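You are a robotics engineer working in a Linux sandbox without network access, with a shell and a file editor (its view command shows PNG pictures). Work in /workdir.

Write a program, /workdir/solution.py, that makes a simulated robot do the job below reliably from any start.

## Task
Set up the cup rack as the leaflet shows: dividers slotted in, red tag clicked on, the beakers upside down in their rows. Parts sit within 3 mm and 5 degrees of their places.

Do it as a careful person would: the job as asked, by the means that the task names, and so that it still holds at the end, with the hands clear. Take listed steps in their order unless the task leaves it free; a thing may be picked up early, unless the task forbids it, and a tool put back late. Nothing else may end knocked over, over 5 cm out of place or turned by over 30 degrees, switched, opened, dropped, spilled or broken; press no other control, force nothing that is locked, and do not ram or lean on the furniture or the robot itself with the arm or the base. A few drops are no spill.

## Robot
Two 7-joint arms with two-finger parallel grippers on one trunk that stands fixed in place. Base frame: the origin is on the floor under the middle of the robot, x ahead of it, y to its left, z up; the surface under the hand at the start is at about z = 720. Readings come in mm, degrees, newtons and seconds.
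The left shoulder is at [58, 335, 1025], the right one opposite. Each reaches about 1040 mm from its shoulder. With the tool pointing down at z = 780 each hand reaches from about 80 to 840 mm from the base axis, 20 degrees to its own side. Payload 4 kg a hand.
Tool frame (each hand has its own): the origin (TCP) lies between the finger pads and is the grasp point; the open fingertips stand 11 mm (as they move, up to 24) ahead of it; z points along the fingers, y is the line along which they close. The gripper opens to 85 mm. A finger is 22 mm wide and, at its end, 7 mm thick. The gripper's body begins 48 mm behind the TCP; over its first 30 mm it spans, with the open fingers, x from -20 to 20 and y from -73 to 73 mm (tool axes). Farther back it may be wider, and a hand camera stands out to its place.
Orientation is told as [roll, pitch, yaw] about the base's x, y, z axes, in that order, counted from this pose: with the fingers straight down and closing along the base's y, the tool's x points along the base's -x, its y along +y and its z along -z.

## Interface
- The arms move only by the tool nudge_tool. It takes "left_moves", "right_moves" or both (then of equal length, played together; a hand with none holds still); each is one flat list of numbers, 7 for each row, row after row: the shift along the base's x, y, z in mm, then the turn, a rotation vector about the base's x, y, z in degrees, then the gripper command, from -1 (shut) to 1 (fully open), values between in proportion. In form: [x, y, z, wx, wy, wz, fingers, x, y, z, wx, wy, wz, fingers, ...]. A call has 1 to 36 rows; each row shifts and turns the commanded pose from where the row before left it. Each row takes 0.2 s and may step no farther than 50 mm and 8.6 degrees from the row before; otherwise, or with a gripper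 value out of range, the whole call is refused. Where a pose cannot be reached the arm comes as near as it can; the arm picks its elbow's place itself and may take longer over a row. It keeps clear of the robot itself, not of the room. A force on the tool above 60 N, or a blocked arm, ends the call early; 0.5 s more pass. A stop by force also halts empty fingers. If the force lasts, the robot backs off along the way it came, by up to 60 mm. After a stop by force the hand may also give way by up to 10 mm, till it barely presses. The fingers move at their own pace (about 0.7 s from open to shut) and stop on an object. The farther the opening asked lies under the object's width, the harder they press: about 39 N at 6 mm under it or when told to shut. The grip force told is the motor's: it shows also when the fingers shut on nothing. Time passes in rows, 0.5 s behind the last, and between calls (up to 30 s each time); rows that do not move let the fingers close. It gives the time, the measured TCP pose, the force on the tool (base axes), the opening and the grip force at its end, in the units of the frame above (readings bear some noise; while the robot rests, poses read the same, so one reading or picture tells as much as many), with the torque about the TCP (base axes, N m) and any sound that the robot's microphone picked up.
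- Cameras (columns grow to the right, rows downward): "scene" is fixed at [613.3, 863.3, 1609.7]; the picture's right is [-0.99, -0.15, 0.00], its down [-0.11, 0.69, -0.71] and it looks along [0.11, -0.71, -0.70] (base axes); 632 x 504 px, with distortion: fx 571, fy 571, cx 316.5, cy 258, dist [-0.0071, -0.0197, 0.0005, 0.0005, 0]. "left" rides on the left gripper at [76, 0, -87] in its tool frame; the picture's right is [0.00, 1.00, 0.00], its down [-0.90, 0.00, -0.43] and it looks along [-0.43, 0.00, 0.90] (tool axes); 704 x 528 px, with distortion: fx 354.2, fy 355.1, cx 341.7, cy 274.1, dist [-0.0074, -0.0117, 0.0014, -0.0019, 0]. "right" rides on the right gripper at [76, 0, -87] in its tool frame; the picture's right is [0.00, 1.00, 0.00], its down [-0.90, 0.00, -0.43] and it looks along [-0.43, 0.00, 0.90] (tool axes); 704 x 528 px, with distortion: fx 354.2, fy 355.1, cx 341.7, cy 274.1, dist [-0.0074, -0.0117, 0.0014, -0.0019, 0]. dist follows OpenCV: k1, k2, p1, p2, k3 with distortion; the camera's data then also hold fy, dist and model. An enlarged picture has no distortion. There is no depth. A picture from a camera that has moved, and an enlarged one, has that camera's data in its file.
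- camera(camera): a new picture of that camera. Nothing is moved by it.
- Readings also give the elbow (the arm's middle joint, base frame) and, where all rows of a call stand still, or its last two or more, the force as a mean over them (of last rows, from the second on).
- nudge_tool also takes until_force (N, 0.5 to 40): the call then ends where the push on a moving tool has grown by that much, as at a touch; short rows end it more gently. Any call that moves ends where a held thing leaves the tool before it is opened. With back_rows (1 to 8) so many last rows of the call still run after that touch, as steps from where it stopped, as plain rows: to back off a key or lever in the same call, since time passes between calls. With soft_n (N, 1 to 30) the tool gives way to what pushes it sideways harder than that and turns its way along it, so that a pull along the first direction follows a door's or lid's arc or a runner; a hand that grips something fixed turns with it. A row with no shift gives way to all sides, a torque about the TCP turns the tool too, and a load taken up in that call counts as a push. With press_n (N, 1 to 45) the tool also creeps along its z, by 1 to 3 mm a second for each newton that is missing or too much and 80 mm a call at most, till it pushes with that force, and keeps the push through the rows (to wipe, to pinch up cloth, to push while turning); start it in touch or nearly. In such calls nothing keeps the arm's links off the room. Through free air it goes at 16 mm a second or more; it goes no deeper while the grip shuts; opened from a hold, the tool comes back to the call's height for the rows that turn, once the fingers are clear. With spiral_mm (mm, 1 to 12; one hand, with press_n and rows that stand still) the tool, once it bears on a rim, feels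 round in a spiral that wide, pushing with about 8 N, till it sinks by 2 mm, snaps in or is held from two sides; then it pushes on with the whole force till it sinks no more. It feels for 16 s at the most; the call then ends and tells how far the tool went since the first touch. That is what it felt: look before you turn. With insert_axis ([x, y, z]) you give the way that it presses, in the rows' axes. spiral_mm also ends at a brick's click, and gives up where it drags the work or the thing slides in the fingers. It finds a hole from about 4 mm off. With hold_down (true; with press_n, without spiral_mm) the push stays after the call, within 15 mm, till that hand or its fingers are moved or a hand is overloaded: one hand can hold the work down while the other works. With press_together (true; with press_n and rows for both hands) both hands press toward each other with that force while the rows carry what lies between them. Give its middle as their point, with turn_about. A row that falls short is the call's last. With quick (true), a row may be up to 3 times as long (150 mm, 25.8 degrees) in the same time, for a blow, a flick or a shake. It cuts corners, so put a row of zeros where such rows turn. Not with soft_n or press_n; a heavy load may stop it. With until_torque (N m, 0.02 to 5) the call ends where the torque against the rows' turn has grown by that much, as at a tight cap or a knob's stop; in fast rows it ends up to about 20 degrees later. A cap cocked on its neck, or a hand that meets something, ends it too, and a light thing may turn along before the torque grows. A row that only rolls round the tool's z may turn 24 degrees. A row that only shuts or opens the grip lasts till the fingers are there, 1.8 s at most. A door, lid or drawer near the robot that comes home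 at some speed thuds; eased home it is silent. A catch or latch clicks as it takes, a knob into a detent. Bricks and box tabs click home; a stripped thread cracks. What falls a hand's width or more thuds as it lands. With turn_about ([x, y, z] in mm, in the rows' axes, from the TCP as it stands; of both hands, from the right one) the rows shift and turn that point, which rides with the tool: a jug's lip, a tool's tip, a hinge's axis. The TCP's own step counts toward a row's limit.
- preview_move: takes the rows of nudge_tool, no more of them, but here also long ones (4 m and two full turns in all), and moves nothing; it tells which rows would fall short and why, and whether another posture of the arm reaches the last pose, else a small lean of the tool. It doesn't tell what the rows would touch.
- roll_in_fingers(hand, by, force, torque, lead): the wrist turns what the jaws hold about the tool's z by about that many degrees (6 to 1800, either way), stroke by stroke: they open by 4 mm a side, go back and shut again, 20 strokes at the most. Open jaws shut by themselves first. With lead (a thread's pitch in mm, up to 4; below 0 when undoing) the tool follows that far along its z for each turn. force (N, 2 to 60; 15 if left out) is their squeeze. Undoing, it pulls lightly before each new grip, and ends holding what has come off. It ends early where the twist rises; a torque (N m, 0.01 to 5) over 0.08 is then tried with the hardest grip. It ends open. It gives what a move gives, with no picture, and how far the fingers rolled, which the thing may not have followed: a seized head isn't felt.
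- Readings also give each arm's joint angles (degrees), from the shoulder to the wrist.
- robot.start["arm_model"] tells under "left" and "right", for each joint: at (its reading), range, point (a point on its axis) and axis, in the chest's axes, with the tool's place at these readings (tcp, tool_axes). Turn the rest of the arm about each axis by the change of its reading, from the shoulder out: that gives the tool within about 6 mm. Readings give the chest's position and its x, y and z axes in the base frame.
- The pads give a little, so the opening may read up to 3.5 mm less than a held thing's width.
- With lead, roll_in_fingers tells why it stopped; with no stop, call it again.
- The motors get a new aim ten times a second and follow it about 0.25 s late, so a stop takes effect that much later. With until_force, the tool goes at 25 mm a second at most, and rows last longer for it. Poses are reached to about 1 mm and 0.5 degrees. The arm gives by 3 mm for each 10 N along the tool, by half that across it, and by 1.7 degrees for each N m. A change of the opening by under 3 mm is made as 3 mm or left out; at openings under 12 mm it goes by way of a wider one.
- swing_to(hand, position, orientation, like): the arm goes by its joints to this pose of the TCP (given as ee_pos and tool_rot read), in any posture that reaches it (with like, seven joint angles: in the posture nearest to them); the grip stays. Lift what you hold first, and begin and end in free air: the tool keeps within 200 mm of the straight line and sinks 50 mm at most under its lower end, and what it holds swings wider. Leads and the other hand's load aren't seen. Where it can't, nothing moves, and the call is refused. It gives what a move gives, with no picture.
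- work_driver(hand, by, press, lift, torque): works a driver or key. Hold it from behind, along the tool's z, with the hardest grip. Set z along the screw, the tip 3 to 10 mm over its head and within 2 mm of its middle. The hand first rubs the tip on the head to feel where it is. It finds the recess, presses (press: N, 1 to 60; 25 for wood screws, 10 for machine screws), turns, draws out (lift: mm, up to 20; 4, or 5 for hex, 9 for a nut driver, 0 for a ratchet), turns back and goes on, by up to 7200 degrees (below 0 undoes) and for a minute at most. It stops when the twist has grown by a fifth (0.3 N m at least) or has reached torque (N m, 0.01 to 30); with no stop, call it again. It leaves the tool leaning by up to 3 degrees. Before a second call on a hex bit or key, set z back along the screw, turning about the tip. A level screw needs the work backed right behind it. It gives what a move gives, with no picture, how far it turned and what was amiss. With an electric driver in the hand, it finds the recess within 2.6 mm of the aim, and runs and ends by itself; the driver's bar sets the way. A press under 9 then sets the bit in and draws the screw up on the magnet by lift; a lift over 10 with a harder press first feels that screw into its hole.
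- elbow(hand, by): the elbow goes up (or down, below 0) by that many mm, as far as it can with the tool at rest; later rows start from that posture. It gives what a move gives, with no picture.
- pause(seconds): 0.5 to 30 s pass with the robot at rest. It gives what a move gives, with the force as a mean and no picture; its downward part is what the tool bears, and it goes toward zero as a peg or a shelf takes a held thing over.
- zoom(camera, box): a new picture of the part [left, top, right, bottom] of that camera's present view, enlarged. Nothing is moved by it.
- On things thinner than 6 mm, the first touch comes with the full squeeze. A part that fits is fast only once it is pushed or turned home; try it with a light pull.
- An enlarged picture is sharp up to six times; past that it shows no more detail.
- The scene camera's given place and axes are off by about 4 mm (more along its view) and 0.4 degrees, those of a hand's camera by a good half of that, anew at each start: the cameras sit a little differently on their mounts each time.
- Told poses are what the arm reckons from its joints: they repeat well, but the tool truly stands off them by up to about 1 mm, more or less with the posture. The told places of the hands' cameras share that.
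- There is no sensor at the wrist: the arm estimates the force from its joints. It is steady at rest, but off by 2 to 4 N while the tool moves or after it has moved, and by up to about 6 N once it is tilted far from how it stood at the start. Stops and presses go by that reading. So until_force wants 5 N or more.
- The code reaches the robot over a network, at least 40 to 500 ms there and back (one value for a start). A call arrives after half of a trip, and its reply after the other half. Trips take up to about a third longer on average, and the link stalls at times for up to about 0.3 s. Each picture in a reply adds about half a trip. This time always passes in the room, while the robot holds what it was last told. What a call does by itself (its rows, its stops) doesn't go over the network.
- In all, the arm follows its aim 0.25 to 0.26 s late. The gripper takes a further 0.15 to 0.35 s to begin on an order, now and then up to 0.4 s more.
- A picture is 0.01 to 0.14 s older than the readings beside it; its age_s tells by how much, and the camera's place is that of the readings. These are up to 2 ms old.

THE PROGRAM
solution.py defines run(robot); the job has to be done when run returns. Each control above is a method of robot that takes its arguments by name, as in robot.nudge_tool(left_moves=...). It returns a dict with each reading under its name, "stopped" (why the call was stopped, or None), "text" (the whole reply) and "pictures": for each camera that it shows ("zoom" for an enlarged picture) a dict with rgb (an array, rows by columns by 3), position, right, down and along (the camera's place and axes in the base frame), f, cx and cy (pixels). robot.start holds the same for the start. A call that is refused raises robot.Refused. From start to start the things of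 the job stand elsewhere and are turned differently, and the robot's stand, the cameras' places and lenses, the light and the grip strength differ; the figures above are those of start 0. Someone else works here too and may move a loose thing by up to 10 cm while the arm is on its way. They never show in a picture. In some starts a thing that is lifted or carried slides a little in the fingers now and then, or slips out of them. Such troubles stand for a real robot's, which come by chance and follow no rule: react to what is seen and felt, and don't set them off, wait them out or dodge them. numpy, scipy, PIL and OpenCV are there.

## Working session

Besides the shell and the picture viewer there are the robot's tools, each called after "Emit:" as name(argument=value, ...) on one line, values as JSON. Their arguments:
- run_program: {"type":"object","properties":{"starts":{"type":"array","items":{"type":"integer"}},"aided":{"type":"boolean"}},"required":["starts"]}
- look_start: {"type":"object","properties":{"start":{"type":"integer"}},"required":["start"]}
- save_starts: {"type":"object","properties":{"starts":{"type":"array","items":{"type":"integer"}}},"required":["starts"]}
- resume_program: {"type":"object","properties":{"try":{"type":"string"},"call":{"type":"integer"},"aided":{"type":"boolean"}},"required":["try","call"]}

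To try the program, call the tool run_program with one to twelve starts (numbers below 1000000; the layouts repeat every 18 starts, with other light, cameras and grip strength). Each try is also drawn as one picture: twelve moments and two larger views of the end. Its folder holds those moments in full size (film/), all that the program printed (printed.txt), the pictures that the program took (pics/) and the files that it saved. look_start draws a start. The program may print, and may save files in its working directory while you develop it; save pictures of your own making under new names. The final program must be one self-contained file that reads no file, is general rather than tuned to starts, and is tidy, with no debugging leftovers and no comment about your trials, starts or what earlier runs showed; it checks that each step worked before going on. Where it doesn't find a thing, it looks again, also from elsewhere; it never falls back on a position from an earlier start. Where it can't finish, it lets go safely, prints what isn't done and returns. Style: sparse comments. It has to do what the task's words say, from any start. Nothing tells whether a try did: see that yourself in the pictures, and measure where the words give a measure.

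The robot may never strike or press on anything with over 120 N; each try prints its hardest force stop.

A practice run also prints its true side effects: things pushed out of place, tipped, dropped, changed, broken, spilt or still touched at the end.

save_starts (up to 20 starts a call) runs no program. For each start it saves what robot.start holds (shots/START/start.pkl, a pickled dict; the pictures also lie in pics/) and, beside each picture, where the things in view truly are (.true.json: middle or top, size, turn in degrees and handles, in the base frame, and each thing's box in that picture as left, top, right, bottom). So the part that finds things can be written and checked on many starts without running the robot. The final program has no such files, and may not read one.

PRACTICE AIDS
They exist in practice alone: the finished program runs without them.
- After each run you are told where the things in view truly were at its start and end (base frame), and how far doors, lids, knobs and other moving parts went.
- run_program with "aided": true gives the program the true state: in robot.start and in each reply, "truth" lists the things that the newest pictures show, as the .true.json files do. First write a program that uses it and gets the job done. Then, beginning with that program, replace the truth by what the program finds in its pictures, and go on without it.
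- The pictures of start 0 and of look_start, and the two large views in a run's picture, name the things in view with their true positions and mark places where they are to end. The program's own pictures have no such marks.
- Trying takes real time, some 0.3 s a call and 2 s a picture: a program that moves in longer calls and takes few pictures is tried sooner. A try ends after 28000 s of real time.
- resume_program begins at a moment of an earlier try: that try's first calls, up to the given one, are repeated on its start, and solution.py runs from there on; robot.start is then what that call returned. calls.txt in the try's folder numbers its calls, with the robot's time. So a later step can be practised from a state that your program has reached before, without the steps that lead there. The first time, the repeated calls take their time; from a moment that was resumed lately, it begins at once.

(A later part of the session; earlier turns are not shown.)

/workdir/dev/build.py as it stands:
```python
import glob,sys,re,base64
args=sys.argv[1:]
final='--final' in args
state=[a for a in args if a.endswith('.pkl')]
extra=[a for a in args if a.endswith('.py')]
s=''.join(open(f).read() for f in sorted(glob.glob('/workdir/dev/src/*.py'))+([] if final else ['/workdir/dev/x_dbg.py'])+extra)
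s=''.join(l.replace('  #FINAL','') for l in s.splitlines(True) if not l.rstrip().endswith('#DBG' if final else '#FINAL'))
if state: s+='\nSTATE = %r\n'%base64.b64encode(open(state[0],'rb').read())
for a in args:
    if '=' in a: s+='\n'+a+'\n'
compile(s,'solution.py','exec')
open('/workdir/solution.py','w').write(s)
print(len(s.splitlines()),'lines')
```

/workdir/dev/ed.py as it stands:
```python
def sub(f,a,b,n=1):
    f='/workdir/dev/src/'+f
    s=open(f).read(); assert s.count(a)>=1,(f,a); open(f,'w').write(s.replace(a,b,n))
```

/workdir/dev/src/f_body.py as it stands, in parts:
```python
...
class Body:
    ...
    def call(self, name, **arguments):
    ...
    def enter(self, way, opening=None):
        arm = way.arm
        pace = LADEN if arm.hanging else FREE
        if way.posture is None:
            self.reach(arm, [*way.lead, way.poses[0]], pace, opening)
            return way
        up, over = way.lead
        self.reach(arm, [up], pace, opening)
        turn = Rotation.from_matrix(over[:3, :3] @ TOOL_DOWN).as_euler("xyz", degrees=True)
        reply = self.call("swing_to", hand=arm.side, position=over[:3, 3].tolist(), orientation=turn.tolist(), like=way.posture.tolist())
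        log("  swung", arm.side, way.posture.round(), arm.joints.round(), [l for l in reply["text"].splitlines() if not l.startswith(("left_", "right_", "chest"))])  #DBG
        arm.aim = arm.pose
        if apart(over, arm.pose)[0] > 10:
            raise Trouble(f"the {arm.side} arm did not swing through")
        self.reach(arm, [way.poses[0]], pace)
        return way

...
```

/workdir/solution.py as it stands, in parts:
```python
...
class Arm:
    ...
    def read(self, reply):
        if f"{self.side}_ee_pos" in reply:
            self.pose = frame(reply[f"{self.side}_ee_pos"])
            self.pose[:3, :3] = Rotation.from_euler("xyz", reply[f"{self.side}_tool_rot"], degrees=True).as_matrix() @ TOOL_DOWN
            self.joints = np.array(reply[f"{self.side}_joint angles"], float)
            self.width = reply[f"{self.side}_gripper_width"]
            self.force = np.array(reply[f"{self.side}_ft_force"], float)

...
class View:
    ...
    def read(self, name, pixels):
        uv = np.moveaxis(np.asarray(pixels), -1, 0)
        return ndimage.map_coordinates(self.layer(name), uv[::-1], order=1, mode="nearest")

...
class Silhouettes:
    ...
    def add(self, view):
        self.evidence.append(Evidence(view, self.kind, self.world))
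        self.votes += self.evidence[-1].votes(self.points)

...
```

```bash
cd /workdir && python3 dev/build.py --final && grep -n -i "DBG\|log(\|truth\|FINAL\|checkpoint\|pickle\|open(" solution.py; python3 - <<'EOF'
import ast,re,collections
src=open('/workdir/solution.py').read()
t=ast.parse(src)
words=collections.Counter(re.findall(r'[A-Za-z_]\w*',src))
names=set()
for n in ast.walk(t):
    if isinstance(n,(ast.FunctionDef,ast.ClassDef)): names.add(n.name)
    if isinstance(n,ast.Name) and isinstance(n.ctx,ast.Store): names.add(n.id)
    if isinstance(n,ast.Attribute) and isinstance(n.ctx,ast.Store): names.add(n.attr)
    if isinstance(n,ast.alias): names.add(n.asname or n.name)
print([n for n in names if words[n]<2])
# unused locals / args
for f in ast.walk(t):
    if isinstance(f,ast.FunctionDef):
        st={n.id for n in ast.walk(f) if isinstance(n,ast.Name) and isinstance(n.ctx,ast.Store)}|{a.arg for a in f.args.args}
        ld={n.id for n in ast.walk(f) if isinstance(n,ast.Name) and isinstance(n.ctx,ast.Load)}
        u=st-ld-{'_','self'}
        if u: print(f.name,u)
print(max(map(len,src.splitlines())), sum(len(l)>140 for l in src.splitlines()))
print(sum(l.strip().startswith('#') for l in src.splitlines()))
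EOF
sed -n 1,420p solution.py
```

```text
2478 lines
493:    "log": lambda r, g, b: 60 * np.log((r + g + b) / 3 + 12),
867:                found.append((abs(np.log(share)), self.points[labels == label].mean(0)))
954:    return np.log(seam + 0.1) * (abs(unit(eye)[1]) > 0.35) + 6 * max(0.0, 0.8 - slot / lips) * visible
2033:        finally:
2133:        finally:
[]
enter {'reply'}
152 10
35
"""Sets up the cup rack as its leaflet shows: dividers, red tag, then the beakers row by row.

Poses are 4x4 matrices in the base frame; lengths are in mm and angles in degrees.
"""
import functools
import itertools
from dataclasses import dataclass, replace

import cv2
import numpy as np
from scipy import ndimage
from scipy.spatial import ConvexHull
from scipy.spatial.transform import Rotation

TABLE = 720.0
SIDES = ("left", "right")
X, Y, Z = np.eye(3)


# ---------------------------------------------------------------- geometry

def frame(place=(0, 0, 0), turn=(0, 0, 0)):
    pose = np.eye(4)
    pose[:3, :3] = cv2.Rodrigues(np.radians(np.asarray(turn, float)))[0]
    pose[:3, 3] = place
    return pose


def apply(pose, points):
    return np.asarray(points, float) @ pose[:3, :3].T + pose[:3, 3]


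def local(pose, points):
    return (np.asarray(points, float) - pose[:3, 3]) @ pose[:3, :3]


def inverse(pose):
    return np.linalg.inv(pose)


def raised(pose, height):
    return frame(height * Z) @ pose


def placed_at(pose, place):
    return frame(np.asarray(place) - pose[:3, 3]) @ pose


def pivoted(pose, point, turn):
    return frame(point, turn) @ frame(-np.asarray(point)) @ pose


def unit(v):
    return v / np.maximum(np.linalg.norm(v, axis=-1, keepdims=True), 1e-9)


def heading(v):
    return np.degrees(np.arctan2(v[1], v[0]))


def step_between(a, b):
    """Shift and rotation vector, in the base axes, that lead from pose a to pose b."""
    turn = Rotation.from_matrix(b[..., :3, :3] @ np.swapaxes(a[..., :3, :3], -1, -2))
    return b[..., :3, 3] - a[..., :3, 3], turn.as_rotvec(degrees=True)


def apart(a, b):
    return tuple(np.linalg.norm(v) for v in step_between(a, b))


def close_to(place, others, within):
    """Whether, seen from above, the place is that close to one of the others."""
    return any(np.linalg.norm((place - other)[:2]) < within for other in others)


def grid(*ranges):
    return np.stack(np.meshgrid(*ranges, indexing="ij"), -1).reshape(-1, len(ranges))


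@dataclass(eq=False)
class Solid:
    """A box, or with a taper the cone inside it."""
    pose: np.ndarray
    half: np.ndarray
    taper: float = 0.0

    def distance(self, points):
        p = local(self.pose, points)
        if self.taper:
            radius = self.half[0] - self.taper * np.clip(p[..., 2] + self.half[2], 0, 2 * self.half[2])
            d = np.stack([np.hypot(p[..., 0], p[..., 1]) - radius, abs(p[..., 2]) - self.half[2]], -1)
        else:
            d = abs(p) - self.half
        return np.linalg.norm(np.maximum(d, 0), axis=-1) + np.minimum(d.max(-1), 0)

    def entry(self, eye, rays, margin=0.0):
        """How far along each ray it begins, a cone counted as a cylinder; infinite where it is missed."""
        start, half, way = local(self.pose, eye), self.half + margin, rays @ self.pose[:3, :3] + 1e-9
        a, b = (-half - start) / way, (half - start) / way
        enter, leave = np.minimum(a, b).max(-1), np.maximum(a, b).min(-1)
        if self.taper:
            speed = (way[..., :2] ** 2).sum(-1)
            nearest = -(way[..., :2] @ start[:2]) / speed
            chord = np.sqrt(np.maximum(nearest ** 2 + (half[0] ** 2 - start[:2] @ start[:2]) / speed, 0))
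            enter, leave = np.maximum(enter, nearest - chord), np.minimum(leave, nearest + chord)
        return np.where((enter < leave) & (leave > 0), enter, np.inf)

    def skin(self, spacing):
        p = grid(*[np.linspace(-h, h, int(np.ceil(2 * h / spacing)) + 1) for h in self.half])
        p = p[(abs(p) > self.half - 1e-6).any(1)]
        if self.taper:
            radius = self.half[0] - self.taper * (p[:, 2:] + self.half[2])
            p[:, :2] *= np.minimum(1, radius / np.maximum(np.hypot(p[:, :1], p[:, 1:2]), 1e-6))
        return apply(self.pose, p)


def block(pose, xs, ys, zs):
    ends = np.array([xs, ys, zs], float)
    return Solid(pose @ frame(ends.mean(1)), abs(ends[:, 1] - ends[:, 0]) / 2)


def clearance(points, solids):
    return np.min([s.distance(points) for s in solids], axis=0)


def depths(eye, rays, solids, margin=0.0):
    return functools.reduce(np.minimum, (s.entry(eye, rays, margin) for s in solids), np.full(len(rays), np.inf))


def hidden(eye, points, solids, margin=0.0):
    return depths(eye, points - eye, solids, margin) < 0.995


# ---------------------------------------------------------------- the things

# The rack's frame lies under its middle: x along the rows, y from the tag's side to the back.
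RACK_HALF, RACK_WALL, RACK_FLOOR, RACK_RIM = np.array([142.5, 108.0]), 6.0, 8.0, 54.0
MESH = (RACK_HALF - RACK_WALL) / [12, 9]
PITCH = 69.0
TONGUE = np.array([100.0, -117.0])
LEDGE, LEDGE_TOP, TONGUE_TOP = np.array([100.0, -116.5]), 34.0, 49.0
TRAY_HALF, TRAY_FLOOR, TRAY_RIM = np.array([147.5, 112.5]), 6.0, 17.0
RING, BRINK = (15.5, 18.7), 21.6
ROWS = ("brown", "green", "white")
DIVIDERS = ("long", "short")
# A part's frame lies in its middle, with z up as it sits in the rack.
HALF = {"long": (135.5, 1.5, 21), "short": (101, 1.5, 21), "tag": (15, 6, 15), **dict.fromkeys(ROWS, (28, 28, 37))}
TAPER = 0.085
FLIP = np.diag([1.0, -1.0, -1.0, 1.0])
NOTCHES = {"long": grid((-PITCH, 0, PITCH), [0], [12]), "short": grid((-PITCH / 2, PITCH / 2), [0], [-12])}


def ring(count):
    angle = np.linspace(0, 2 * np.pi, count, endpoint=False)
    return np.c_[np.cos(angle), np.sin(angle), 0 * angle]


@functools.cache
def corners(kind):
    half = np.array(HALF[kind], float)
    if kind in ROWS:
        return np.vstack([ring(24) * (half[0] - TAPER * (z + half[2])) + z * Z for z in (-half[2], half[2] - 1)])
    signs = grid((-1, 1), (-1, 1), (-1, 1))
    if kind in DIVIDERS:
        return np.vstack([signs * (half - 3 * axis) for axis in (X, Z)])
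    rounding = np.where(signs[:, 2:] > 0, 0.9, 0.4)
    return np.vstack([signs * (half - rounding * (1 - axis)) for axis in (X, Y, Z)])


@functools.cache
def surface(kind, count):
    """Points spread evenly over a part, and their normals."""
    hull = ConvexHull(corners(kind))
    a, b, c = hull.points[hull.simplices].transpose(1, 0, 2)
    areas = np.cumsum(np.linalg.norm(np.cross(b - a, c - a), axis=1))
    k = np.searchsorted(areas, (np.arange(count) + 0.5) / count * areas[-1])
    u, v = np.sort(np.arange(count)[:, None] * [0.7549, 0.5698] % 1).T[..., None]
    return u * a[k] + (v - u) * b[k] + (1 - v) * c[k], hull.equations[k, :3]


@dataclass(eq=False)
class Part:
    """A stray is a part that doesn't stand or lie as it did at first."""
    kind: str
    pose: np.ndarray
    stray: bool = False

    @property
    def half(self):
        return np.array(HALF[self.kind], float)

    @property
    def place(self):
        return self.pose[:3, 3]

    def solid(self, pose=None):
        return Solid(self.pose if pose is None else pose, self.half, TAPER if self.kind in ROWS else 0.0)

    def freedom(self, play):
        """Shifts along and turns about its axes that move its ends by about `play`."""
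        return np.r_[np.full(3, play), np.degrees(play / np.sqrt((self.half ** 2).sum() - self.half ** 2))]

    def outskirts(self, pose=None):
        return apply(self.pose if pose is None else pose, corners(self.kind))


@dataclass(eq=False)
class Seat:
    """Where a part belongs, in the rack's frame; for a beaker, also where it was seen and how far off it may be left."""
    name: str
    kind: str
    pose: np.ndarray
    filled: bool = False
    seen: np.ndarray = None
    play: float = 1.6


def seats():
    level = RACK_FLOOR + 21
    for name, row in (("back", 0.5), ("front", -0.5)):
        yield Seat(f"{name} long divider", "long", frame((0, row * PITCH, level)))
    for name, column in (("right", 1), ("middle", 0), ("left", -1)):
        yield Seat(f"{name} short divider", "short", frame((column * PITCH, 0, level), 90 * Z))
    yield Seat("red tag", "tag", frame((*TONGUE, LEDGE_TOP + 15)))
    for row, colour in enumerate(ROWS):
        for column in range(4):
            place = ((column - 1.5) * PITCH, (1 - row) * PITCH, RACK_FLOOR + 37)
            yield Seat(f"{colour} beaker {column + 1}", colour, frame(place))


def rim_solids(pose, half, wall, height):
    (a, b), (c, d) = half, half - wall
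    spans = [((-a, a), (k * d, k * b)) for k in (-1, 1)] + [((k * c, k * a), (-b, b)) for k in (-1, 1)]
    return [block(pose, xs, ys, (0, height)) for xs, ys in spans]


def rack_solids(pose):
    return rim_solids(pose, RACK_HALF, RACK_WALL, RACK_RIM) + [
        block(pose, *(LEDGE[:, None] + [[-18, 18], [-8.5, 8.5]]), (LEDGE_TOP - 4, LEDGE_TOP)),
        block(pose, *(TONGUE[:, None] + [[-11, 11], [-2, 2]]), (LEDGE_TOP, TONGUE_TOP)),
        block(pose, (-RACK_HALF[0], RACK_HALF[0]), (-RACK_HALF[1], RACK_HALF[1]), (0, RACK_FLOOR))]


def tray_solids(pose):
    return rim_solids(pose, TRAY_HALF, 4.0, TRAY_RIM) + [Solid(raised(pose, 3), np.r_[TRAY_HALF, 3])]


def clip_solids(divider):
    return [block(divider, (x - 8, x + 8), (-5.5, 5.5), (-21, -7)) for x in (-65, 65)]


# ---------------------------------------------------------------- the robot's shape and kinematics

CAMERA = np.array([76.0, 0.0, -87.0])
CAMERA_LEAN = 25.5
WRIST = 309.5
FULL_OPENING = 85.0
TOOL_DOWN = np.diag([-1.0, 1.0, -1.0])


def tool_pose(place, towards, tilt):
    """The tool with its camera on the side `towards` and its fingers leaning that way by `tilt`."""
    return frame(place, towards * Z) @ frame(turn=-tilt * Y) @ frame(turn=180 * X)


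def fingertip(opening):
    return float(np.interp(opening, [25, 40, 55, 70, 85], [24.5, 23, 20.5, 16.5, 11]))


def jaw_solids(pose, opening):
    w, tip = opening / 2, fingertip(opening)
    solids = [block(pose, (-20, 20), (-40, 40), (-92, -48))]
    for k in (-1, 1):
        solids += [block(pose, (-11, 11), (k * w, k * (w + 7)), (tip - 38, tip)),
                   block(pose, (-11, 11), (k * (w + 7), k * (w + 13)), (tip - 40, tip - 6)),
                   block(pose, (-15, 15), (k * w, k * (w + 32)), (tip - 60, tip - 42)),
                   block(pose, (-19, 19), (k * w / 2, k * (64 + w / 4)), (-92, tip - 60))]
    return solids


def hand_solids(pose, opening):
    return jaw_solids(pose, opening) + [
        block(pose, (-38, 38), (-38, 38), (-200, -92)), block(pose, (-55, -28), (-18, 18), (-123, -82)),
        block(pose, (64, 102), (-20, 20), (-118, -82)), block(pose, (38, 83), (-50, 50), (-178, -130))]


HAND_BEADS = np.array([[0, 0, 0, 26], [0, 40, -55, 36], [0, -40, -55, 36], [0, 0, -120, 52], [82, 0, -100, 27],
                       [58, 25, -155, 33], [58, -25, -155, 33], [0, 0, -185, 42], [0, 0, -245, 44]], float)
UPPER_ARM, FOREARM = np.array([0.35, 0.6, 0.8, 1.0]), np.array([0.25, 0.5, 0.75, 1.0])
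BEAD_RADII = np.r_[np.full(4, 50.0), np.full(4, 47.0), HAND_BEADS[:, 3]]
TRUNK = [block(np.eye(4), (-80, 30), (-50, 50), (0, 1700)), block(np.eye(4), (-80, 80), (-90, 90), (1400, 1600)),
         block(np.eye(4), (-100, 180), (-470, 470), (0, 745))]


class Arm:
    """One arm's kinematics, for many postures at once, and its latest readings."""

    def __init__(self, side, start):
        model, chest = start["arm_model"][side], np.array(start["chest position"], float)
        self.side = side
        self.zero, self.limits = np.array(model["at"], float), np.array(model["range"], float)
        self.pivots, self.axes = np.array(model["point"]) + chest, unit(np.array(model["axis"], float))
        self.tool = frame(np.array(model["tcp"]) + chest)
        self.tool[:3, :3] = Rotation.from_matrix(np.array(model["tool_axes"]).T).as_matrix()
        self.shoulder = self.pivots[1]
        self.lens, self.camera_error, self.calibrated = View(start["pictures"][side]), np.zeros(3), False
        self.drift = np.zeros(3)
        self.unload()
        self.read(start)
        self.aim, self.opening = self.pose, self.width
        self.calibrate(start["pictures"][side])
        self.lens.shift(inverse(self.pose))

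    def unload(self):
        """Forgets how far a load hangs below the fingers, and the balls that stand for a long one in the tool's frame."""
        self.hanging, self.cargo = 0.0, np.zeros((0, len(BEAD_RADII), 3))

    def calibrate(self, picture):
        """Measures where the camera sits, in the first picture that shows the open fingers clearly."""
        error = None if self.calibrated or self.width < 80 else camera_error(View(picture), self.pose, self.width)
        if error is not None:
            self.camera_error, self.calibrated = error, True

    def read(self, reply):
        if f"{self.side}_ee_pos" in reply:
            self.pose = frame(reply[f"{self.side}_ee_pos"])
            self.pose[:3, :3] = Rotation.from_euler("xyz", reply[f"{self.side}_tool_rot"], degrees=True).as_matrix() @ TOOL_DOWN
            self.joints = np.array(reply[f"{self.side}_joint angles"], float)
            self.width = reply[f"{self.side}_gripper_width"]
            self.force = np.array(reply[f"{self.side}_ft_force"], float)

    def chain(self, joints):
        """Tool poses, joint points and joint axes for rows of joint angles."""
        angle = np.radians(joints - self.zero)[..., None, None]
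        turn, shift = np.tile(np.eye(3), (len(joints), 1, 1)), np.zeros((len(joints), 3))
        points, axes = [], []
        for i, (pivot, axis) in enumerate(zip(self.pivots, self.axes)):
            points.append(turn @ pivot + shift)
            axes.append(turn @ axis)
            cross = np.cross(np.eye(3), axis)
            turn = turn @ (np.eye(3) + np.sin(angle[:, i]) * cross + (1 - np.cos(angle[:, i])) * cross @ cross)
            shift = points[-1] - turn @ pivot
        pose = np.tile(np.eye(4), (len(joints), 1, 1))
        pose[:, :3, :3], pose[:, :3, 3] = turn @ self.tool[:3, :3], turn @ self.tool[:3, 3] + shift
        return pose, np.stack(points, 1), np.stack(axes, 1)

    def solve(self, joints, goals, rounds):
        """Least joint motion towards the goals, as the arm itself moves; gives the joints and what is left."""
        for _ in range(rounds):
            pose, points, axes = self.chain(joints)
            shift, turn = step_between(pose, goals)
            miss = np.c_[shift, 300 * np.radians(turn)]
            jacobian = np.concatenate([np.cross(axes, pose[:, None, :3, 3] - points), 300 * axes], 2)
            normal = jacobian.transpose(0, 2, 1) @ jacobian + 100 * np.eye(6)
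            move = np.degrees(jacobian @ np.linalg.solve(normal, miss[..., None]))[..., 0]
            joints = joints + move / np.maximum(1, abs(move).max(1, keepdims=True) / 20)
        return joints, np.linalg.norm(miss, axis=1)

    def trace(self, joints, paths):
        """Joint angles along straight runs between the poses of each path, and whether it stays in reach."""
        track, reached = [joints], np.ones(len(joints), bool)
        for k in range(paths.shape[1] - 1):
            shift, turn = step_between(paths[:, k], paths[:, k + 1])
            count = int(max(np.linalg.norm(shift, axis=1).max() / 35, np.linalg.norm(turn, axis=1).max() / 10)) + 1
            for t in np.arange(1, count + 1) / count:
                goals = paths[:, k].copy()
                goals[:, :3, 3] += t * shift
                goals[:, :3, :3] = Rotation.from_rotvec(t * turn, degrees=True).as_matrix() @ goals[:, :3, :3]
                joints, miss = self.solve(joints, goals, 3)
                reached &= miss < 3
                track.append(joints)
        return np.stack(track, 1), reached

    def postures(self, goals):
        """Several postures for each goal: (goals, postures, joints) and which of them reach it."""
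        seeds = np.array([[0, 40, swivel, 70, roll, bend, 0] for swivel in (-60, -25, 0, 25, 60)
                          for roll, bend in ((0, 45), (90, 45), (-90, 45), (0, -30))], float)
        joints, goals = np.tile(seeds, (len(goals), 1)), np.repeat(goals, len(seeds), 0)
        _, points, _ = self.chain(joints)
        wanted = goals[:, :3, 3] - WRIST * goals[:, :3, 2] - self.shoulder
        joints[:, 0] = (heading(wanted.T) - heading((points[:, 5] - self.shoulder).T)) * self.axes[0, 2]
        joints, miss = self.solve(joints, goals, 25)
        return ((joints + 180) % 360 - 180).reshape(-1, len(seeds), 7), miss.reshape(-1, len(seeds)) < 1

    def slack(self, joints):
        """Degrees to the nearest end of a joint's range."""
        return np.minimum(joints - self.limits[:, 0], self.limits[:, 1] - joints).min(-1)

    def beads(self, joints):
        """Middles of the balls that stand for the arm, for rows of joint angles."""
        pose, points, _ = self.chain(np.atleast_2d(joints))
        shoulder, elbow, wrist = (points[:, None, i] for i in (1, 3, 5))
        hand = HAND_BEADS[:, :3] @ pose[:, :3, :3].transpose(0, 2, 1) + pose[:, None, :3, 3]
        return np.concatenate([shoulder + (elbow - shoulder) * UPPER_ARM[:, None],
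                               elbow + (wrist - elbow) * FOREARM[:, None], hand], 1)

    def lag(self):
        """The sideways shift that makes up for most of what the hand stands off its aim."""
        return 0.75 * np.clip((self.aim - self.pose)[:3, 3], -3, 3) * [1, 1, 0]

    @property
    def now(self):
        return np.vstack([self.beads(self.joints), apply(self.pose, self.cargo)])

    def solids(self):
        links = [Solid(frame(p), np.full(3, 0.9 * r)) for p, r in zip(self.now[0], BEAD_RADII)]
        return hand_solids(self.pose, self.width) + links[:8] + links[-2:]


def bead_gaps(a, b):
    """Gaps between each ball of one track and the nearest ball of another."""
    d = np.linalg.norm(a[:, :, None] - b.reshape(-1, 3), axis=-1) - np.tile(BEAD_RADII, len(b))
    return d.min(-1) - BEAD_RADII


# ---------------------------------------------------------------- pictures

class View:
    """A picture with its camera."""
```

```bash
cd /workdir && python3 - <<'EOF'
exec(open('dev/ed.py').read())
sub('f_body.py','''        reply = self.call("swing_to", hand''','''        self.call("swing_to", hand''')
sub('f_body.py''',''', arm.joints.round(), [l for l in reply["text"].splitlines() if not l.startswith(("left_", "right_", "chest"))])  #DBG''',''', arm.joints.round())  #DBG''')
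EOF
python3 dev/build.py --final && grep -n "^\s*#" solution.py | cut -c1-170; cp solution.py dev/solution_final_064.py; rm -rf dev/src_064; cp -r dev/src dev/src_064; python3 -c "import solution"; rm -rf __pycache__
```

```text
2478 lines
20:# ---------------------------------------------------------------- geometry
134:# ---------------------------------------------------------------- the things
136:# The rack's frame lies under its middle: x along the rows, y from the tag's side to the back.
146:# A part's frame lies in its middle, with z up as it sits in the rack.
252:# ---------------------------------------------------------------- the robot's shape and kinematics
416:# ---------------------------------------------------------------- pictures
506:# For each kind of part, the layer that tells its colour and the one that falls off at its outline.
602:# ---------------------------------------------------------------- finding things
625:# Expected errors along and about the base's axes of a thing that stands on a known level.
833:            # The bare ring and the glare on the glaze don't speak against a beaker.
985:# ---------------------------------------------------------------- planning
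1208:# ---------------------------------------------------------------- moving and looking
1268:            # A joint that can't keep up would make the elbow swing out.
1287:            # A press leaves the commanded pose beyond the measured one.
1364:# ---------------------------------------------------------------- taking stock
1424:        # A part that isn't where one stood at first may lean, and needs a close look.
1510:        # Much else looks whitish, and a white beaker may look dark inside.
1568:# ---------------------------------------------------------------- grips
1570:# Room left under a carried part for sliding and swinging in the fingers.
1599:        # The fingertips stay above the dividers, or above the rack's rim.
1605:        # The fingertips stay above the clips on the tray.
1625:    # The hands can't well point straight at each other.
1820:    # A hand's camera would see a divider edge on if it came straight.
1857:            # One that leans goes up its own slope.
1874:        # Drawn towards the robot it stays clear of what stands behind.
1887:# ---------------------------------------------------------------- handling parts
1889:# Expected errors along and about a part's own axes: as it is held, and as it sits in the rack.
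1931:            # Pressed at its edges, a leaning divider swivels till the pads have its faces.
2005:            # It may have swung between the pads.
2049:                    # That hand only holds it this time, so that the other gets its turn.
2114:                # An end may hang low, since it can swing in the fingers.
2148:# ---------------------------------------------------------------- the job
2225:            # One view tells little about the distance.
2267:        # Once level, it goes to and fro, so that neither end rubs on the way down.
2383:            # A hand misses in much the same way each time.
```

Emit:
run_program(starts=[1005,1006,1007,1008,1009,1010,1011,1012,1013,1014,1015,1016])

```text
start 1005: the program ran to its end; ended at 729 s after 381 calls; force stops 0; side effects: none; picture: runs/064_start1005/film.png
truly, at the start (base frame, mm): 
truly, at the end (base frame, mm): cup rack middle [566.0, -445.0, 747.0], turned -135.0 degrees; long divider middle [547.0, -427.0, 749.0], turned 45.0 degrees; long divider middle [596.0, -476.0, 749.0], turned 45.0 degrees; short divider middle [620.0, -403.0, 749.0], turned 135.0 degrees; short divider middle [571.0, -451.0, 749.0], turned 135.0 degrees; short divider middle [523.0, -499.0, 749.0], turned 135.0 degrees; espresso beaker middle [498.0, -427.0, 765.0], turned 8.0 degrees; espresso beaker middle [547.0, -378.0, 765.0], turned -22.0 degrees; espresso beaker middle [597.0, -331.0, 765.0], turned -22.0 degrees; espresso beaker middle [450.0, -475.0, 765.0], turned -6.0 degrees; espresso beaker middle [547.0, -476.0, 765.0], turned -6.0 degrees; espresso beaker middle [596.0, -426.0, 765.0], turned -7.0 degrees; espresso beaker middle [499.0, -524.0, 765.0], turned 8.0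 degrees; espresso beaker middle [645.0, -379.0, 765.0], turned -37.0 degrees; espresso beaker middle [596.0, -524.0, 765.0], turned -22.0 degrees; espresso beaker middle [695.0, -428.0, 765.0], turned -36.0 degrees
the rack is set up

start 1006: the program ran to its end; ended at 704 s after 373 calls; force stops 0; side effects: none; picture: runs/064_start1006/film.png
truly, at the start (base frame, mm): 
truly, at the end (base frame, mm): cup rack middle [717.0, -65.0, 747.0], turned -90.0 degrees; long divider middle [760.0, -65.0, 749.0], turned 90.0 degrees; long divider middle [691.0, -65.0, 749.0], turned 90.0 degrees; short divider middle [725.0, 4.0, 749.0], turned -180.0 degrees; short divider middle [725.0, -66.0, 749.0], turned 180.0 degrees; short divider middle [726.0, -134.0, 749.0], turned -180.0 degrees; espresso beaker middle [657.0, -100.0, 765.0], turned 29.0 degrees; espresso beaker middle [657.0, -32.0, 765.0], turned 29.0 degrees; espresso beaker middle [656.0, 38.0, 765.0], turned 44.0 degrees; espresso beaker middle [655.0, -169.0, 765.0], turned -1.0 degrees; espresso beaker middle [725.0, -169.0, 765.0], turned 59.0 degrees; espresso beaker middle [726.0, -99.0, 765.0], turned 29.0 degrees; espresso beaker middle [725.0, -30.0, 765.0], turned 29.0 degrees; espresso beaker middle [726.0, 38.0, 765.0], turned 44.0 degrees; espresso beaker middle [795.0, -100.0, 765.0], turned 29.0 degrees; espresso beaker middle [794.0, 38.0, 765.0], turned 44.0 degrees
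the rack is set up

start 1007: the program ran to its end; ended at 724 s after 392 calls; force stops 0; side effects: none; picture: runs/064_start1007/film.png
truly, at the start (base frame, mm): cup rack middle [717.0, -116.0, 747.0], turned -90.0 degrees; long divider middle [744.0, 254.0, 747.0], turned 168.0 degrees; long divider middle [736.0, 217.0, 747.0], turned 168.0 degrees; short divider middle [763.0, 171.0, 747.0], turned 168.0 degrees; short divider middle [755.0, 131.0, 747.0], turned 168.0 degrees; short divider middle [746.0, 92.0, 747.0], turned 168.0 degrees; espresso beaker middle [617.0, -406.0, 763.0], turned 0.0 degrees; espresso beaker middle [617.0, -332.0, 763.0], turned 0.0 degrees; espresso beaker middle [763.0, -480.0, 763.0], turned 0.0 degrees; espresso beaker middle [617.0, -480.0, 763.0], turned 0.0 degrees; espresso beaker middle [836.0, -406.0, 763.0], turned 0.0 degrees; espresso beaker middle [836.0, -332.0, 763.0], turned 0.0 degrees; espresso beaker middle [763.0, -406.0, 763.0], turned 0.0 degrees; espresso beaker middle [763.0, -332.0, 763.0], turned 0.0 degrees; espresso beaker middle [690.0, -406.0, 763.0], turned 0.0 degrees; espresso beaker middle [690.0, -332.0, 763.0], turned 0.0 degrees
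truly, at the end (base frame, mm): cup rack middle [716.0, -116.0, 747.0], turned -90.0 degrees; long divider middle [760.0, -116.0, 749.0], turned 90.0 degrees; long divider middle [691.0, -115.0, 749.0], turned 90.0 degrees; short divider middle [725.0, -47.0, 749.0], turned 180.0 degrees; short divider middle [725.0, -115.0, 749.0], turned 180.0 degrees; short divider middle [725.0, -184.0, 749.0], turned 180.0 degrees; espresso beaker middle [656.0, -150.0, 765.0], turned 30.0 degrees; espresso beaker middle [657.0, -11.0, 765.0], turned 30.0 degrees; espresso beaker middle [657.0, -81.0, 765.0], turned 45.0 degrees; espresso beaker middle [655.0, -218.0, 765.0], turned 0.0 degrees; espresso beaker middle [725.0, -219.0, 765.0], turned 15.0 degrees; espresso beaker middle [724.0, -151.0, 765.0], turned 31.0 degrees; espresso beaker middle [725.0, -81.0, 765.0], turned 30.0 degrees; espresso beaker middle [725.0, -12.0, 765.0], turned 31.0 degrees; espresso beaker middle [794.0, -150.0, 765.0], turned 30.0 degrees; espresso beaker middle [795.0, -12.0, 765.0], turned 45.0 degrees
red tag: the fingers did not close on it
the rack is set up

start 1008: the program ran to its end; ended at 930 s after 446 calls; force stops 0; side effects: none; picture: runs/064_start1008/film.png
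truly, at the start (base frame, mm): 
truly, at the end (base frame, mm): cup rack middle [714.0, 34.0, 747.0], turned -90.0 degrees; long divider middle [757.0, 33.0, 749.0], turned 90.0 degrees; long divider middle [688.0, 34.0, 749.0], turned 90.0 degrees; short divider middle [723.0, 103.0, 749.0], turned 180.0 degrees; short divider middle [721.0, -36.0, 749.0], turned 180.0 degrees; short divider middle [722.0, 33.0, 749.0], turned 180.0 degrees; espresso beaker middle [653.0, 68.0, 765.0], turned 31.0 degrees; espresso beaker middle [653.0, 0.0, 765.0], turned 15.0 degrees; espresso beaker middle [654.0, 138.0, 765.0], turned 45.0 degrees; espresso beaker middle [652.0, -70.0, 765.0], turned 32.0 degrees; espresso beaker middle [723.0, 137.0, 765.0], turned 16.0 degrees; espresso beaker middle [722.0, 68.0, 765.0], turned 30.0 degrees; espresso beaker middle [722.0, -1.0, 765.0], turned 30.0 degrees; espresso beaker middle [722.0, -69.0, 765.0], turned 31.0 degrees; espresso beaker middle [792.0, -1.0, 765.0], turned 46.0 degrees; espresso beaker middle [792.0, 68.0, 765.0], turned 30.0 degrees
red tag: the fingers did not close on it
the rack is set up

start 1009: the program ran to its end; ended at 830 s after 244 calls; force stops 0; side effects: none; picture: runs/064_start1009/film.png
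truly, at the start (base frame, mm): 
truly, at the end (base frame, mm): 
left short divider: the left hand did not arrive (stopped in row 8 (left hand): the held thing left the tool; the commanded pose is now the measured one)
left short divider: it had to be freed first
left short divider: no arm can get at it
left short divider: no arm can get at it
left short divider: no arm can get at it
left short divider: no arm can get at it
left short divider: no arm can get at it
left short divider: no arm can get at it
left short divider: no arm can get at it
left short divider: no arm can get at it
left short divider: no arm can get at it
left short divider: no arm can get at it
left short divider: no arm can get at it
left short divider: no arm can get at it
stopped: the left short divider could not be put in
not done: left short divider, red tag, brown beaker 1, brown beaker 2, brown beaker 3, brown beaker 4, green beaker 1, green beaker 2, green beaker 3, green beaker 4, white beaker 1, white beaker 2, white beaker 3, white beaker 4

start 1010: the program ran to its end; ended at 821 s after 448 calls; force stops 0; side effects: none; picture: runs/064_start1010/film.png
truly, at the start (base frame, mm): cup rack middle [717.0, -16.0, 747.0], turned -90.0 degrees; long divider middle [715.0, 361.0, 747.0], turned -175.0 degrees; long divider middle [718.0, 323.0, 747.0], turned -175.0 degrees; short divider middle [757.0, 286.0, 747.0], turned -175.0 degrees; short divider middle [761.0, 247.0, 747.0], turned -175.0 degrees; short divider middle [764.0, 207.0, 747.0], turned -175.0 degrees; espresso beaker middle [617.0, -306.0, 763.0], turned 0.0 degrees; espresso beaker middle [617.0, -232.0, 763.0], turned 0.0 degrees; espresso beaker middle [763.0, -380.0, 763.0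], turned 0.0 degrees; espresso beaker middle [617.0, -380.0, 763.0], turned 0.0 degrees; espresso beaker middle [836.0, -306.0, 763.0], turned 0.0 degrees; espresso beaker middle [836.0, -232.0, 763.0], turned 0.0 degrees; espresso beaker middle [763.0, -306.0, 763.0], turned 0.0 degrees; espresso beaker middle [763.0, -232.0, 763.0], turned 0.0 degrees; espresso beaker middle [690.0, -306.0, 763.0], turned 0.0 degrees; espresso beaker middle [690.0, -232.0, 763.0], turned 0.0 degrees
truly, at the end (base frame, mm): cup rack middle [716.0, -16.0, 747.0], turned -90.0 degrees; long divider middle [759.0, -17.0, 749.0], turned 90.0 degrees; long divider middle [689.0, -16.0, 749.0], turned 90.0 degrees; short divider middle [725.0, 52.0, 749.0], turned 180.0 degrees; short divider middle [724.0, -17.0, 749.0], turned 180.0 degrees; short divider middle [724.0, -86.0, 749.0], turned 180.0 degrees; espresso beaker middle [656.0, 18.0, 765.0], turned 75.0 degrees; espresso beaker middle [656.0, 88.0, 765.0], turned 45.0 degrees; espresso beaker middle [656.0, -51.0, 765.0], turned 75.0 degrees; espresso beaker middle [656.0, -120.0, 765.0], turned 60.0 degrees; espresso beaker middle [724.0, -120.0, 765.0], turned 15.0 degrees; espresso beaker middle [725.0, -51.0, 765.0], turned 15.0 degrees; espresso beaker middle [724.0, 18.0, 765.0], turned 45.0 degrees; espresso beaker middle [725.0, 87.0, 765.0], turned 30.0 degrees; espresso beaker middle [794.0, 88.0, 765.0], turned 31.0 degrees; espresso beaker middle [794.0, 19.0, 765.0], turned 15.0 degrees
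the rack is set up

start 1011: the program ran to its end; ended at 914 s after 448 calls; force stops 0; side effects: none; picture: runs/064_start1011/film.png
truly, at the start (base frame, mm): 
truly, at the end (base frame, mm): cup rack middle [717.0, -16.0, 747.0], turned -90.0 degrees; long divider middle [761.0, -16.0, 749.0], turned 90.0 degrees; long divider middle [692.0, -16.0, 749.0], turned 90.0 degrees; short divider middle [726.0, 53.0, 749.0], turned -180.0 degrees; short divider middle [726.0, -16.0, 749.0], turned -180.0 degrees; short divider middle [726.0, -84.0, 749.0], turned -180.0 degrees; espresso beaker middle [656.0, -49.0, 765.0], turned 30.0 degrees; espresso beaker middle [657.0, 19.0, 765.0], turned 30.0 degrees; espresso beaker middle [658.0, 88.0, 765.0], turned 60.0 degrees; espresso beaker middle [657.0, -120.0, 765.0], turned 30.0 degrees; espresso beaker middle [726.0, 88.0, 765.0], turned 45.0 degrees; espresso beaker middle [727.0, -119.0, 765.0], turned 43.0 degrees; espresso beaker middle [726.0, -49.0, 765.0], turned 30.0 degrees; espresso beaker middle [727.0, 19.0, 765.0], turned 30.0 degrees; espresso beaker middle [795.0, 19.0, 765.0], turned 30.0 degrees; espresso beaker middle [796.0, -51.0, 765.0], turned 13.0 degrees
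red tag: the fingers did not close on it
the rack is set up

start 1012: the program ran to its end; ended at 944 s after 424 calls; force stops 0; side effects: none; picture: runs/064_start1012/film.png
truly, at the start (base frame, mm): 
truly, at the end (base frame, mm): cup rack middle [716.0, 34.0, 747.0], turned -90.0 degrees; long divider middle [759.0, 34.0, 749.0], turned 90.0 degrees; long divider middle [690.0, 34.0, 749.0], turned 90.0 degrees; short divider middle [724.0, 103.0, 749.0], turned 180.0 degrees; short divider middle [724.0, 33.0, 749.0], turned -180.0 degrees; short divider middle [725.0, -35.0, 749.0], turned -180.0 degrees; espresso beaker middle [656.0, 1.0, 765.0], turned 31.0 degrees; espresso beaker middle [655.0, 68.0, 765.0], turned 31.0 degrees; espresso beaker middle [655.0, 137.0, 765.0], turned 15.0 degrees; espresso beaker middle [656.0, -69.0, 765.0], turned 31.0 degrees; espresso beaker middle [724.0, 0.0, 765.0], turned 32.0 degrees; espresso beaker middle [725.0, -70.0, 765.0], turned 46.0 degrees; espresso beaker middle [724.0, 69.0, 765.0], turned 31.0 degrees; espresso beaker middle [724.0, 137.0, 765.0], turned 16.0 degrees; espresso beaker middle [794.0, -1.0, 765.0], turned 2.0 degrees; espresso beaker middle [794.0, -70.0, 765.0], turned 46.0 degrees
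green beaker 1: the right hand did not arrive (stopped in row 4 (right hand): the held thing left the tool; the commanded pose is now the measured one)
green beaker 2: the right hand did not arrive (stopped in row 3 (right hand): the held thing left the tool; the commanded pose is now the measured one)
the rack is set up

start 1013: the program ran to its end; ended at 917 s after 468 calls; force stops 0; side effects: none; picture: runs/064_start1013/film.png
truly, at the start (base frame, mm): 
truly, at the end (base frame, mm): cup rack middle [716.0, -16.0, 747.0], turned -90.0 degrees; long divider middle [759.0, -17.0, 749.0], turned 90.0 degrees; long divider middle [690.0, -17.0, 749.0], turned 90.0 degrees; short divider middle [724.0, 52.0, 749.0], turned -180.0 degrees; short divider middle [725.0, -17.0, 749.0], turned -180.0 degrees; short divider middle [724.0, -86.0, 749.0], turned -180.0 degrees; espresso beaker middle [656.0, -51.0, 765.0], turned 28.0 degrees; espresso beaker middle [656.0, 17.0, 765.0], turned 28.0 degrees; espresso beaker middle [656.0, 88.0, 765.0], turned 28.0 degrees; espresso beaker middle [655.0, -119.0, 765.0], turned 28.0 degrees; espresso beaker middle [725.0, -119.0, 765.0], turned 59.0 degrees; espresso beaker middle [725.0, -52.0, 765.0], turned 28.0 degrees; espresso beaker middle [725.0, 86.0, 765.0], turned 29.0 degrees; espresso beaker middle [725.0, 18.0, 765.0], turned 13.0 degrees; espresso beaker middle [793.0, -50.0, 765.0], turned 28.0 degrees; espresso beaker middle [794.0, 18.0, 765.0], turned 28.0 degrees
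the rack is set up

start 1014: the program ran to its end; ended at 826 s after 409 calls; force stops 0; side effects: none; picture: runs/064_start1014/film.png
truly, at the start (base frame, mm): 
truly, at the end (base frame, mm): cup rack middle [706.0, -6.0, 747.0], turned -87.0 degrees; long divider middle [748.0, -4.0, 749.0], turned 93.0 degrees; long divider middle [680.0, -8.0, 749.0], turned 93.0 degrees; short divider middle [710.0, 63.0, 749.0], turned -177.0 degrees; short divider middle [715.0, -6.0, 749.0], turned -177.0 degrees; short divider middle [718.0, -75.0, 749.0], turned -176.0 degrees; espresso beaker middle [649.0, -44.0, 765.0], turned 33.0 degrees; espresso beaker middle [643.0, 25.0, 765.0], turned 32.0 degrees; espresso beaker middle [640.0, 94.0, 765.0], turned 32.0 degrees; espresso beaker middle [652.0, -112.0, 765.0], turned 33.0 degrees; espresso beaker middle [716.0, -40.0, 765.0], turned 33.0 degrees; espresso beaker middle [721.0, -108.0, 765.0], turned 48.0 degrees; espresso beaker middle [712.0, 30.0, 765.0], turned 33.0 degrees; espresso beaker middle [708.0, 99.0, 765.0], turned 33.0 degrees; espresso beaker middle [785.0, -36.0, 765.0], turned 33.0 degrees; espresso beaker middle [782.0, 32.0, 765.0], turned 33.0 degrees
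brown beaker 1: it does not go in
the rack is set up

start 1015: the program ran to its end; ended at 708 s after 380 calls; force stops 0; side effects: none; picture: runs/064_start1015/film.png
truly, at the start (base frame, mm): 
truly, at the end (base frame, mm): cup rack middle [579.0, -437.0, 747.0], turned -135.0 degrees; long divider middle [561.0, -418.0, 749.0], turned 45.0 degrees; long divider middle [609.0, -467.0, 749.0], turned 45.0 degrees; short divider middle [634.0, -394.0, 749.0], turned 135.0 degrees; short divider middle [585.0, -443.0, 749.0], turned 135.0 degrees; short divider middle [536.0, -491.0, 749.0], turned 135.0 degrees; espresso beaker middle [463.0, -467.0, 765.0], turned -13.0 degrees; espresso beaker middle [562.0, -370.0, 765.0], turned -13.0 degrees; espresso beaker middle [610.0, -321.0, 765.0], turned -11.0 degrees; espresso beaker middle [512.0, -418.0, 765.0], turned 17.0 degrees; espresso beaker middle [511.0, -516.0, 765.0], turned 17.0 degrees; espresso beaker middle [560.0, -467.0, 765.0], turned -13.0 degrees; espresso beaker middle [659.0, -370.0, 765.0], turned 4.0 degrees; espresso beaker middle [609.0, -420.0, 765.0], turned -13.0 degrees; espresso beaker middle [560.0, -565.0, 765.0], turned 16.0 degrees; espresso beaker middle [609.0, -517.0, 765.0], turned -13.0 degrees
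the rack is set up

start 1016: the program ran to its end; ended at 906 s after 490 calls; force stops 0; side effects: none; picture: runs/064_start1016/film.png
truly, at the start (base frame, mm): cup rack middle [717.0, -16.0, 747.0], turned -90.0 degrees; long divider middle [727.0, 356.0, 747.0], turned 180.0 degrees; long divider middle [727.0, 318.0, 747.0], turned 180.0 degrees; short divider middle [763.0, 278.0, 747.0], turned 180.0 degrees; short divider middle [763.0, 238.0, 747.0], turned 180.0 degrees; short divider middle [763.0, 198.0, 747.0], turned 180.0 degrees; espresso beaker middle [617.0, -306.0, 763.0], turned 0.0 degrees; espresso beaker middle [617.0, -232.0, 763.0], turned 0.0 degrees; espresso beaker middle [763.0, -380.0, 763.0], turned 0.0 degrees; espresso beaker middle [617.0, -380.0, 763.0], turned 0.0 degrees; espresso beaker middle [836.0, -306.0, 763.0], turned 0.0 degrees; espresso beaker middle [836.0, -232.0, 763.0], turned 0.0 degrees; espresso beaker middle [763.0, -306.0, 763.0], turned 0.0 degrees; espresso beaker middle [763.0, -232.0, 763.0], turned 0.0 degrees; espresso beaker middle [690.0, -306.0, 763.0], turned 0.0 degrees; espresso beaker middle [690.0, -232.0, 763.0], turned 0.0 degrees
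truly, at the end (base frame, mm): cup rack middle [717.0, -16.0, 747.0], turned -90.0 degrees; long divider middle [761.0, -17.0, 749.0], turned 90.0 degrees; long divider middle [692.0, -16.0, 749.0], turned 90.0 degrees; short divider middle [726.0, 53.0, 749.0], turned -180.0 degrees; short divider middle [726.0, -17.0, 749.0], turned -180.0 degrees; short divider middle [726.0, -85.0, 749.0], turned 180.0 degrees; espresso beaker middle [656.0, -51.0, 765.0], turned 31.0 degrees; espresso beaker middle [657.0, 17.0, 765.0], turned 30.0 degrees; espresso beaker middle [657.0, 87.0, 765.0], turned 31.0 degrees; espresso beaker middle [657.0, -121.0, 765.0], turned 30.0 degrees; espresso beaker middle [727.0, -120.0, 765.0], turned 60.0 degrees; espresso beaker middle [725.0, 86.0, 765.0], turned 30.0 degrees; espresso beaker middle [725.0, -51.0, 765.0], turned 30.0 degrees; espresso beaker middle [725.0, 18.0, 765.0], turned 30.0 degrees; espresso beaker middle [795.0, -51.0, 765.0], turned 30.0 degrees; espresso beaker middle [795.0, 18.0, 765.0], turned 30.0 degrees
the rack is set up
```

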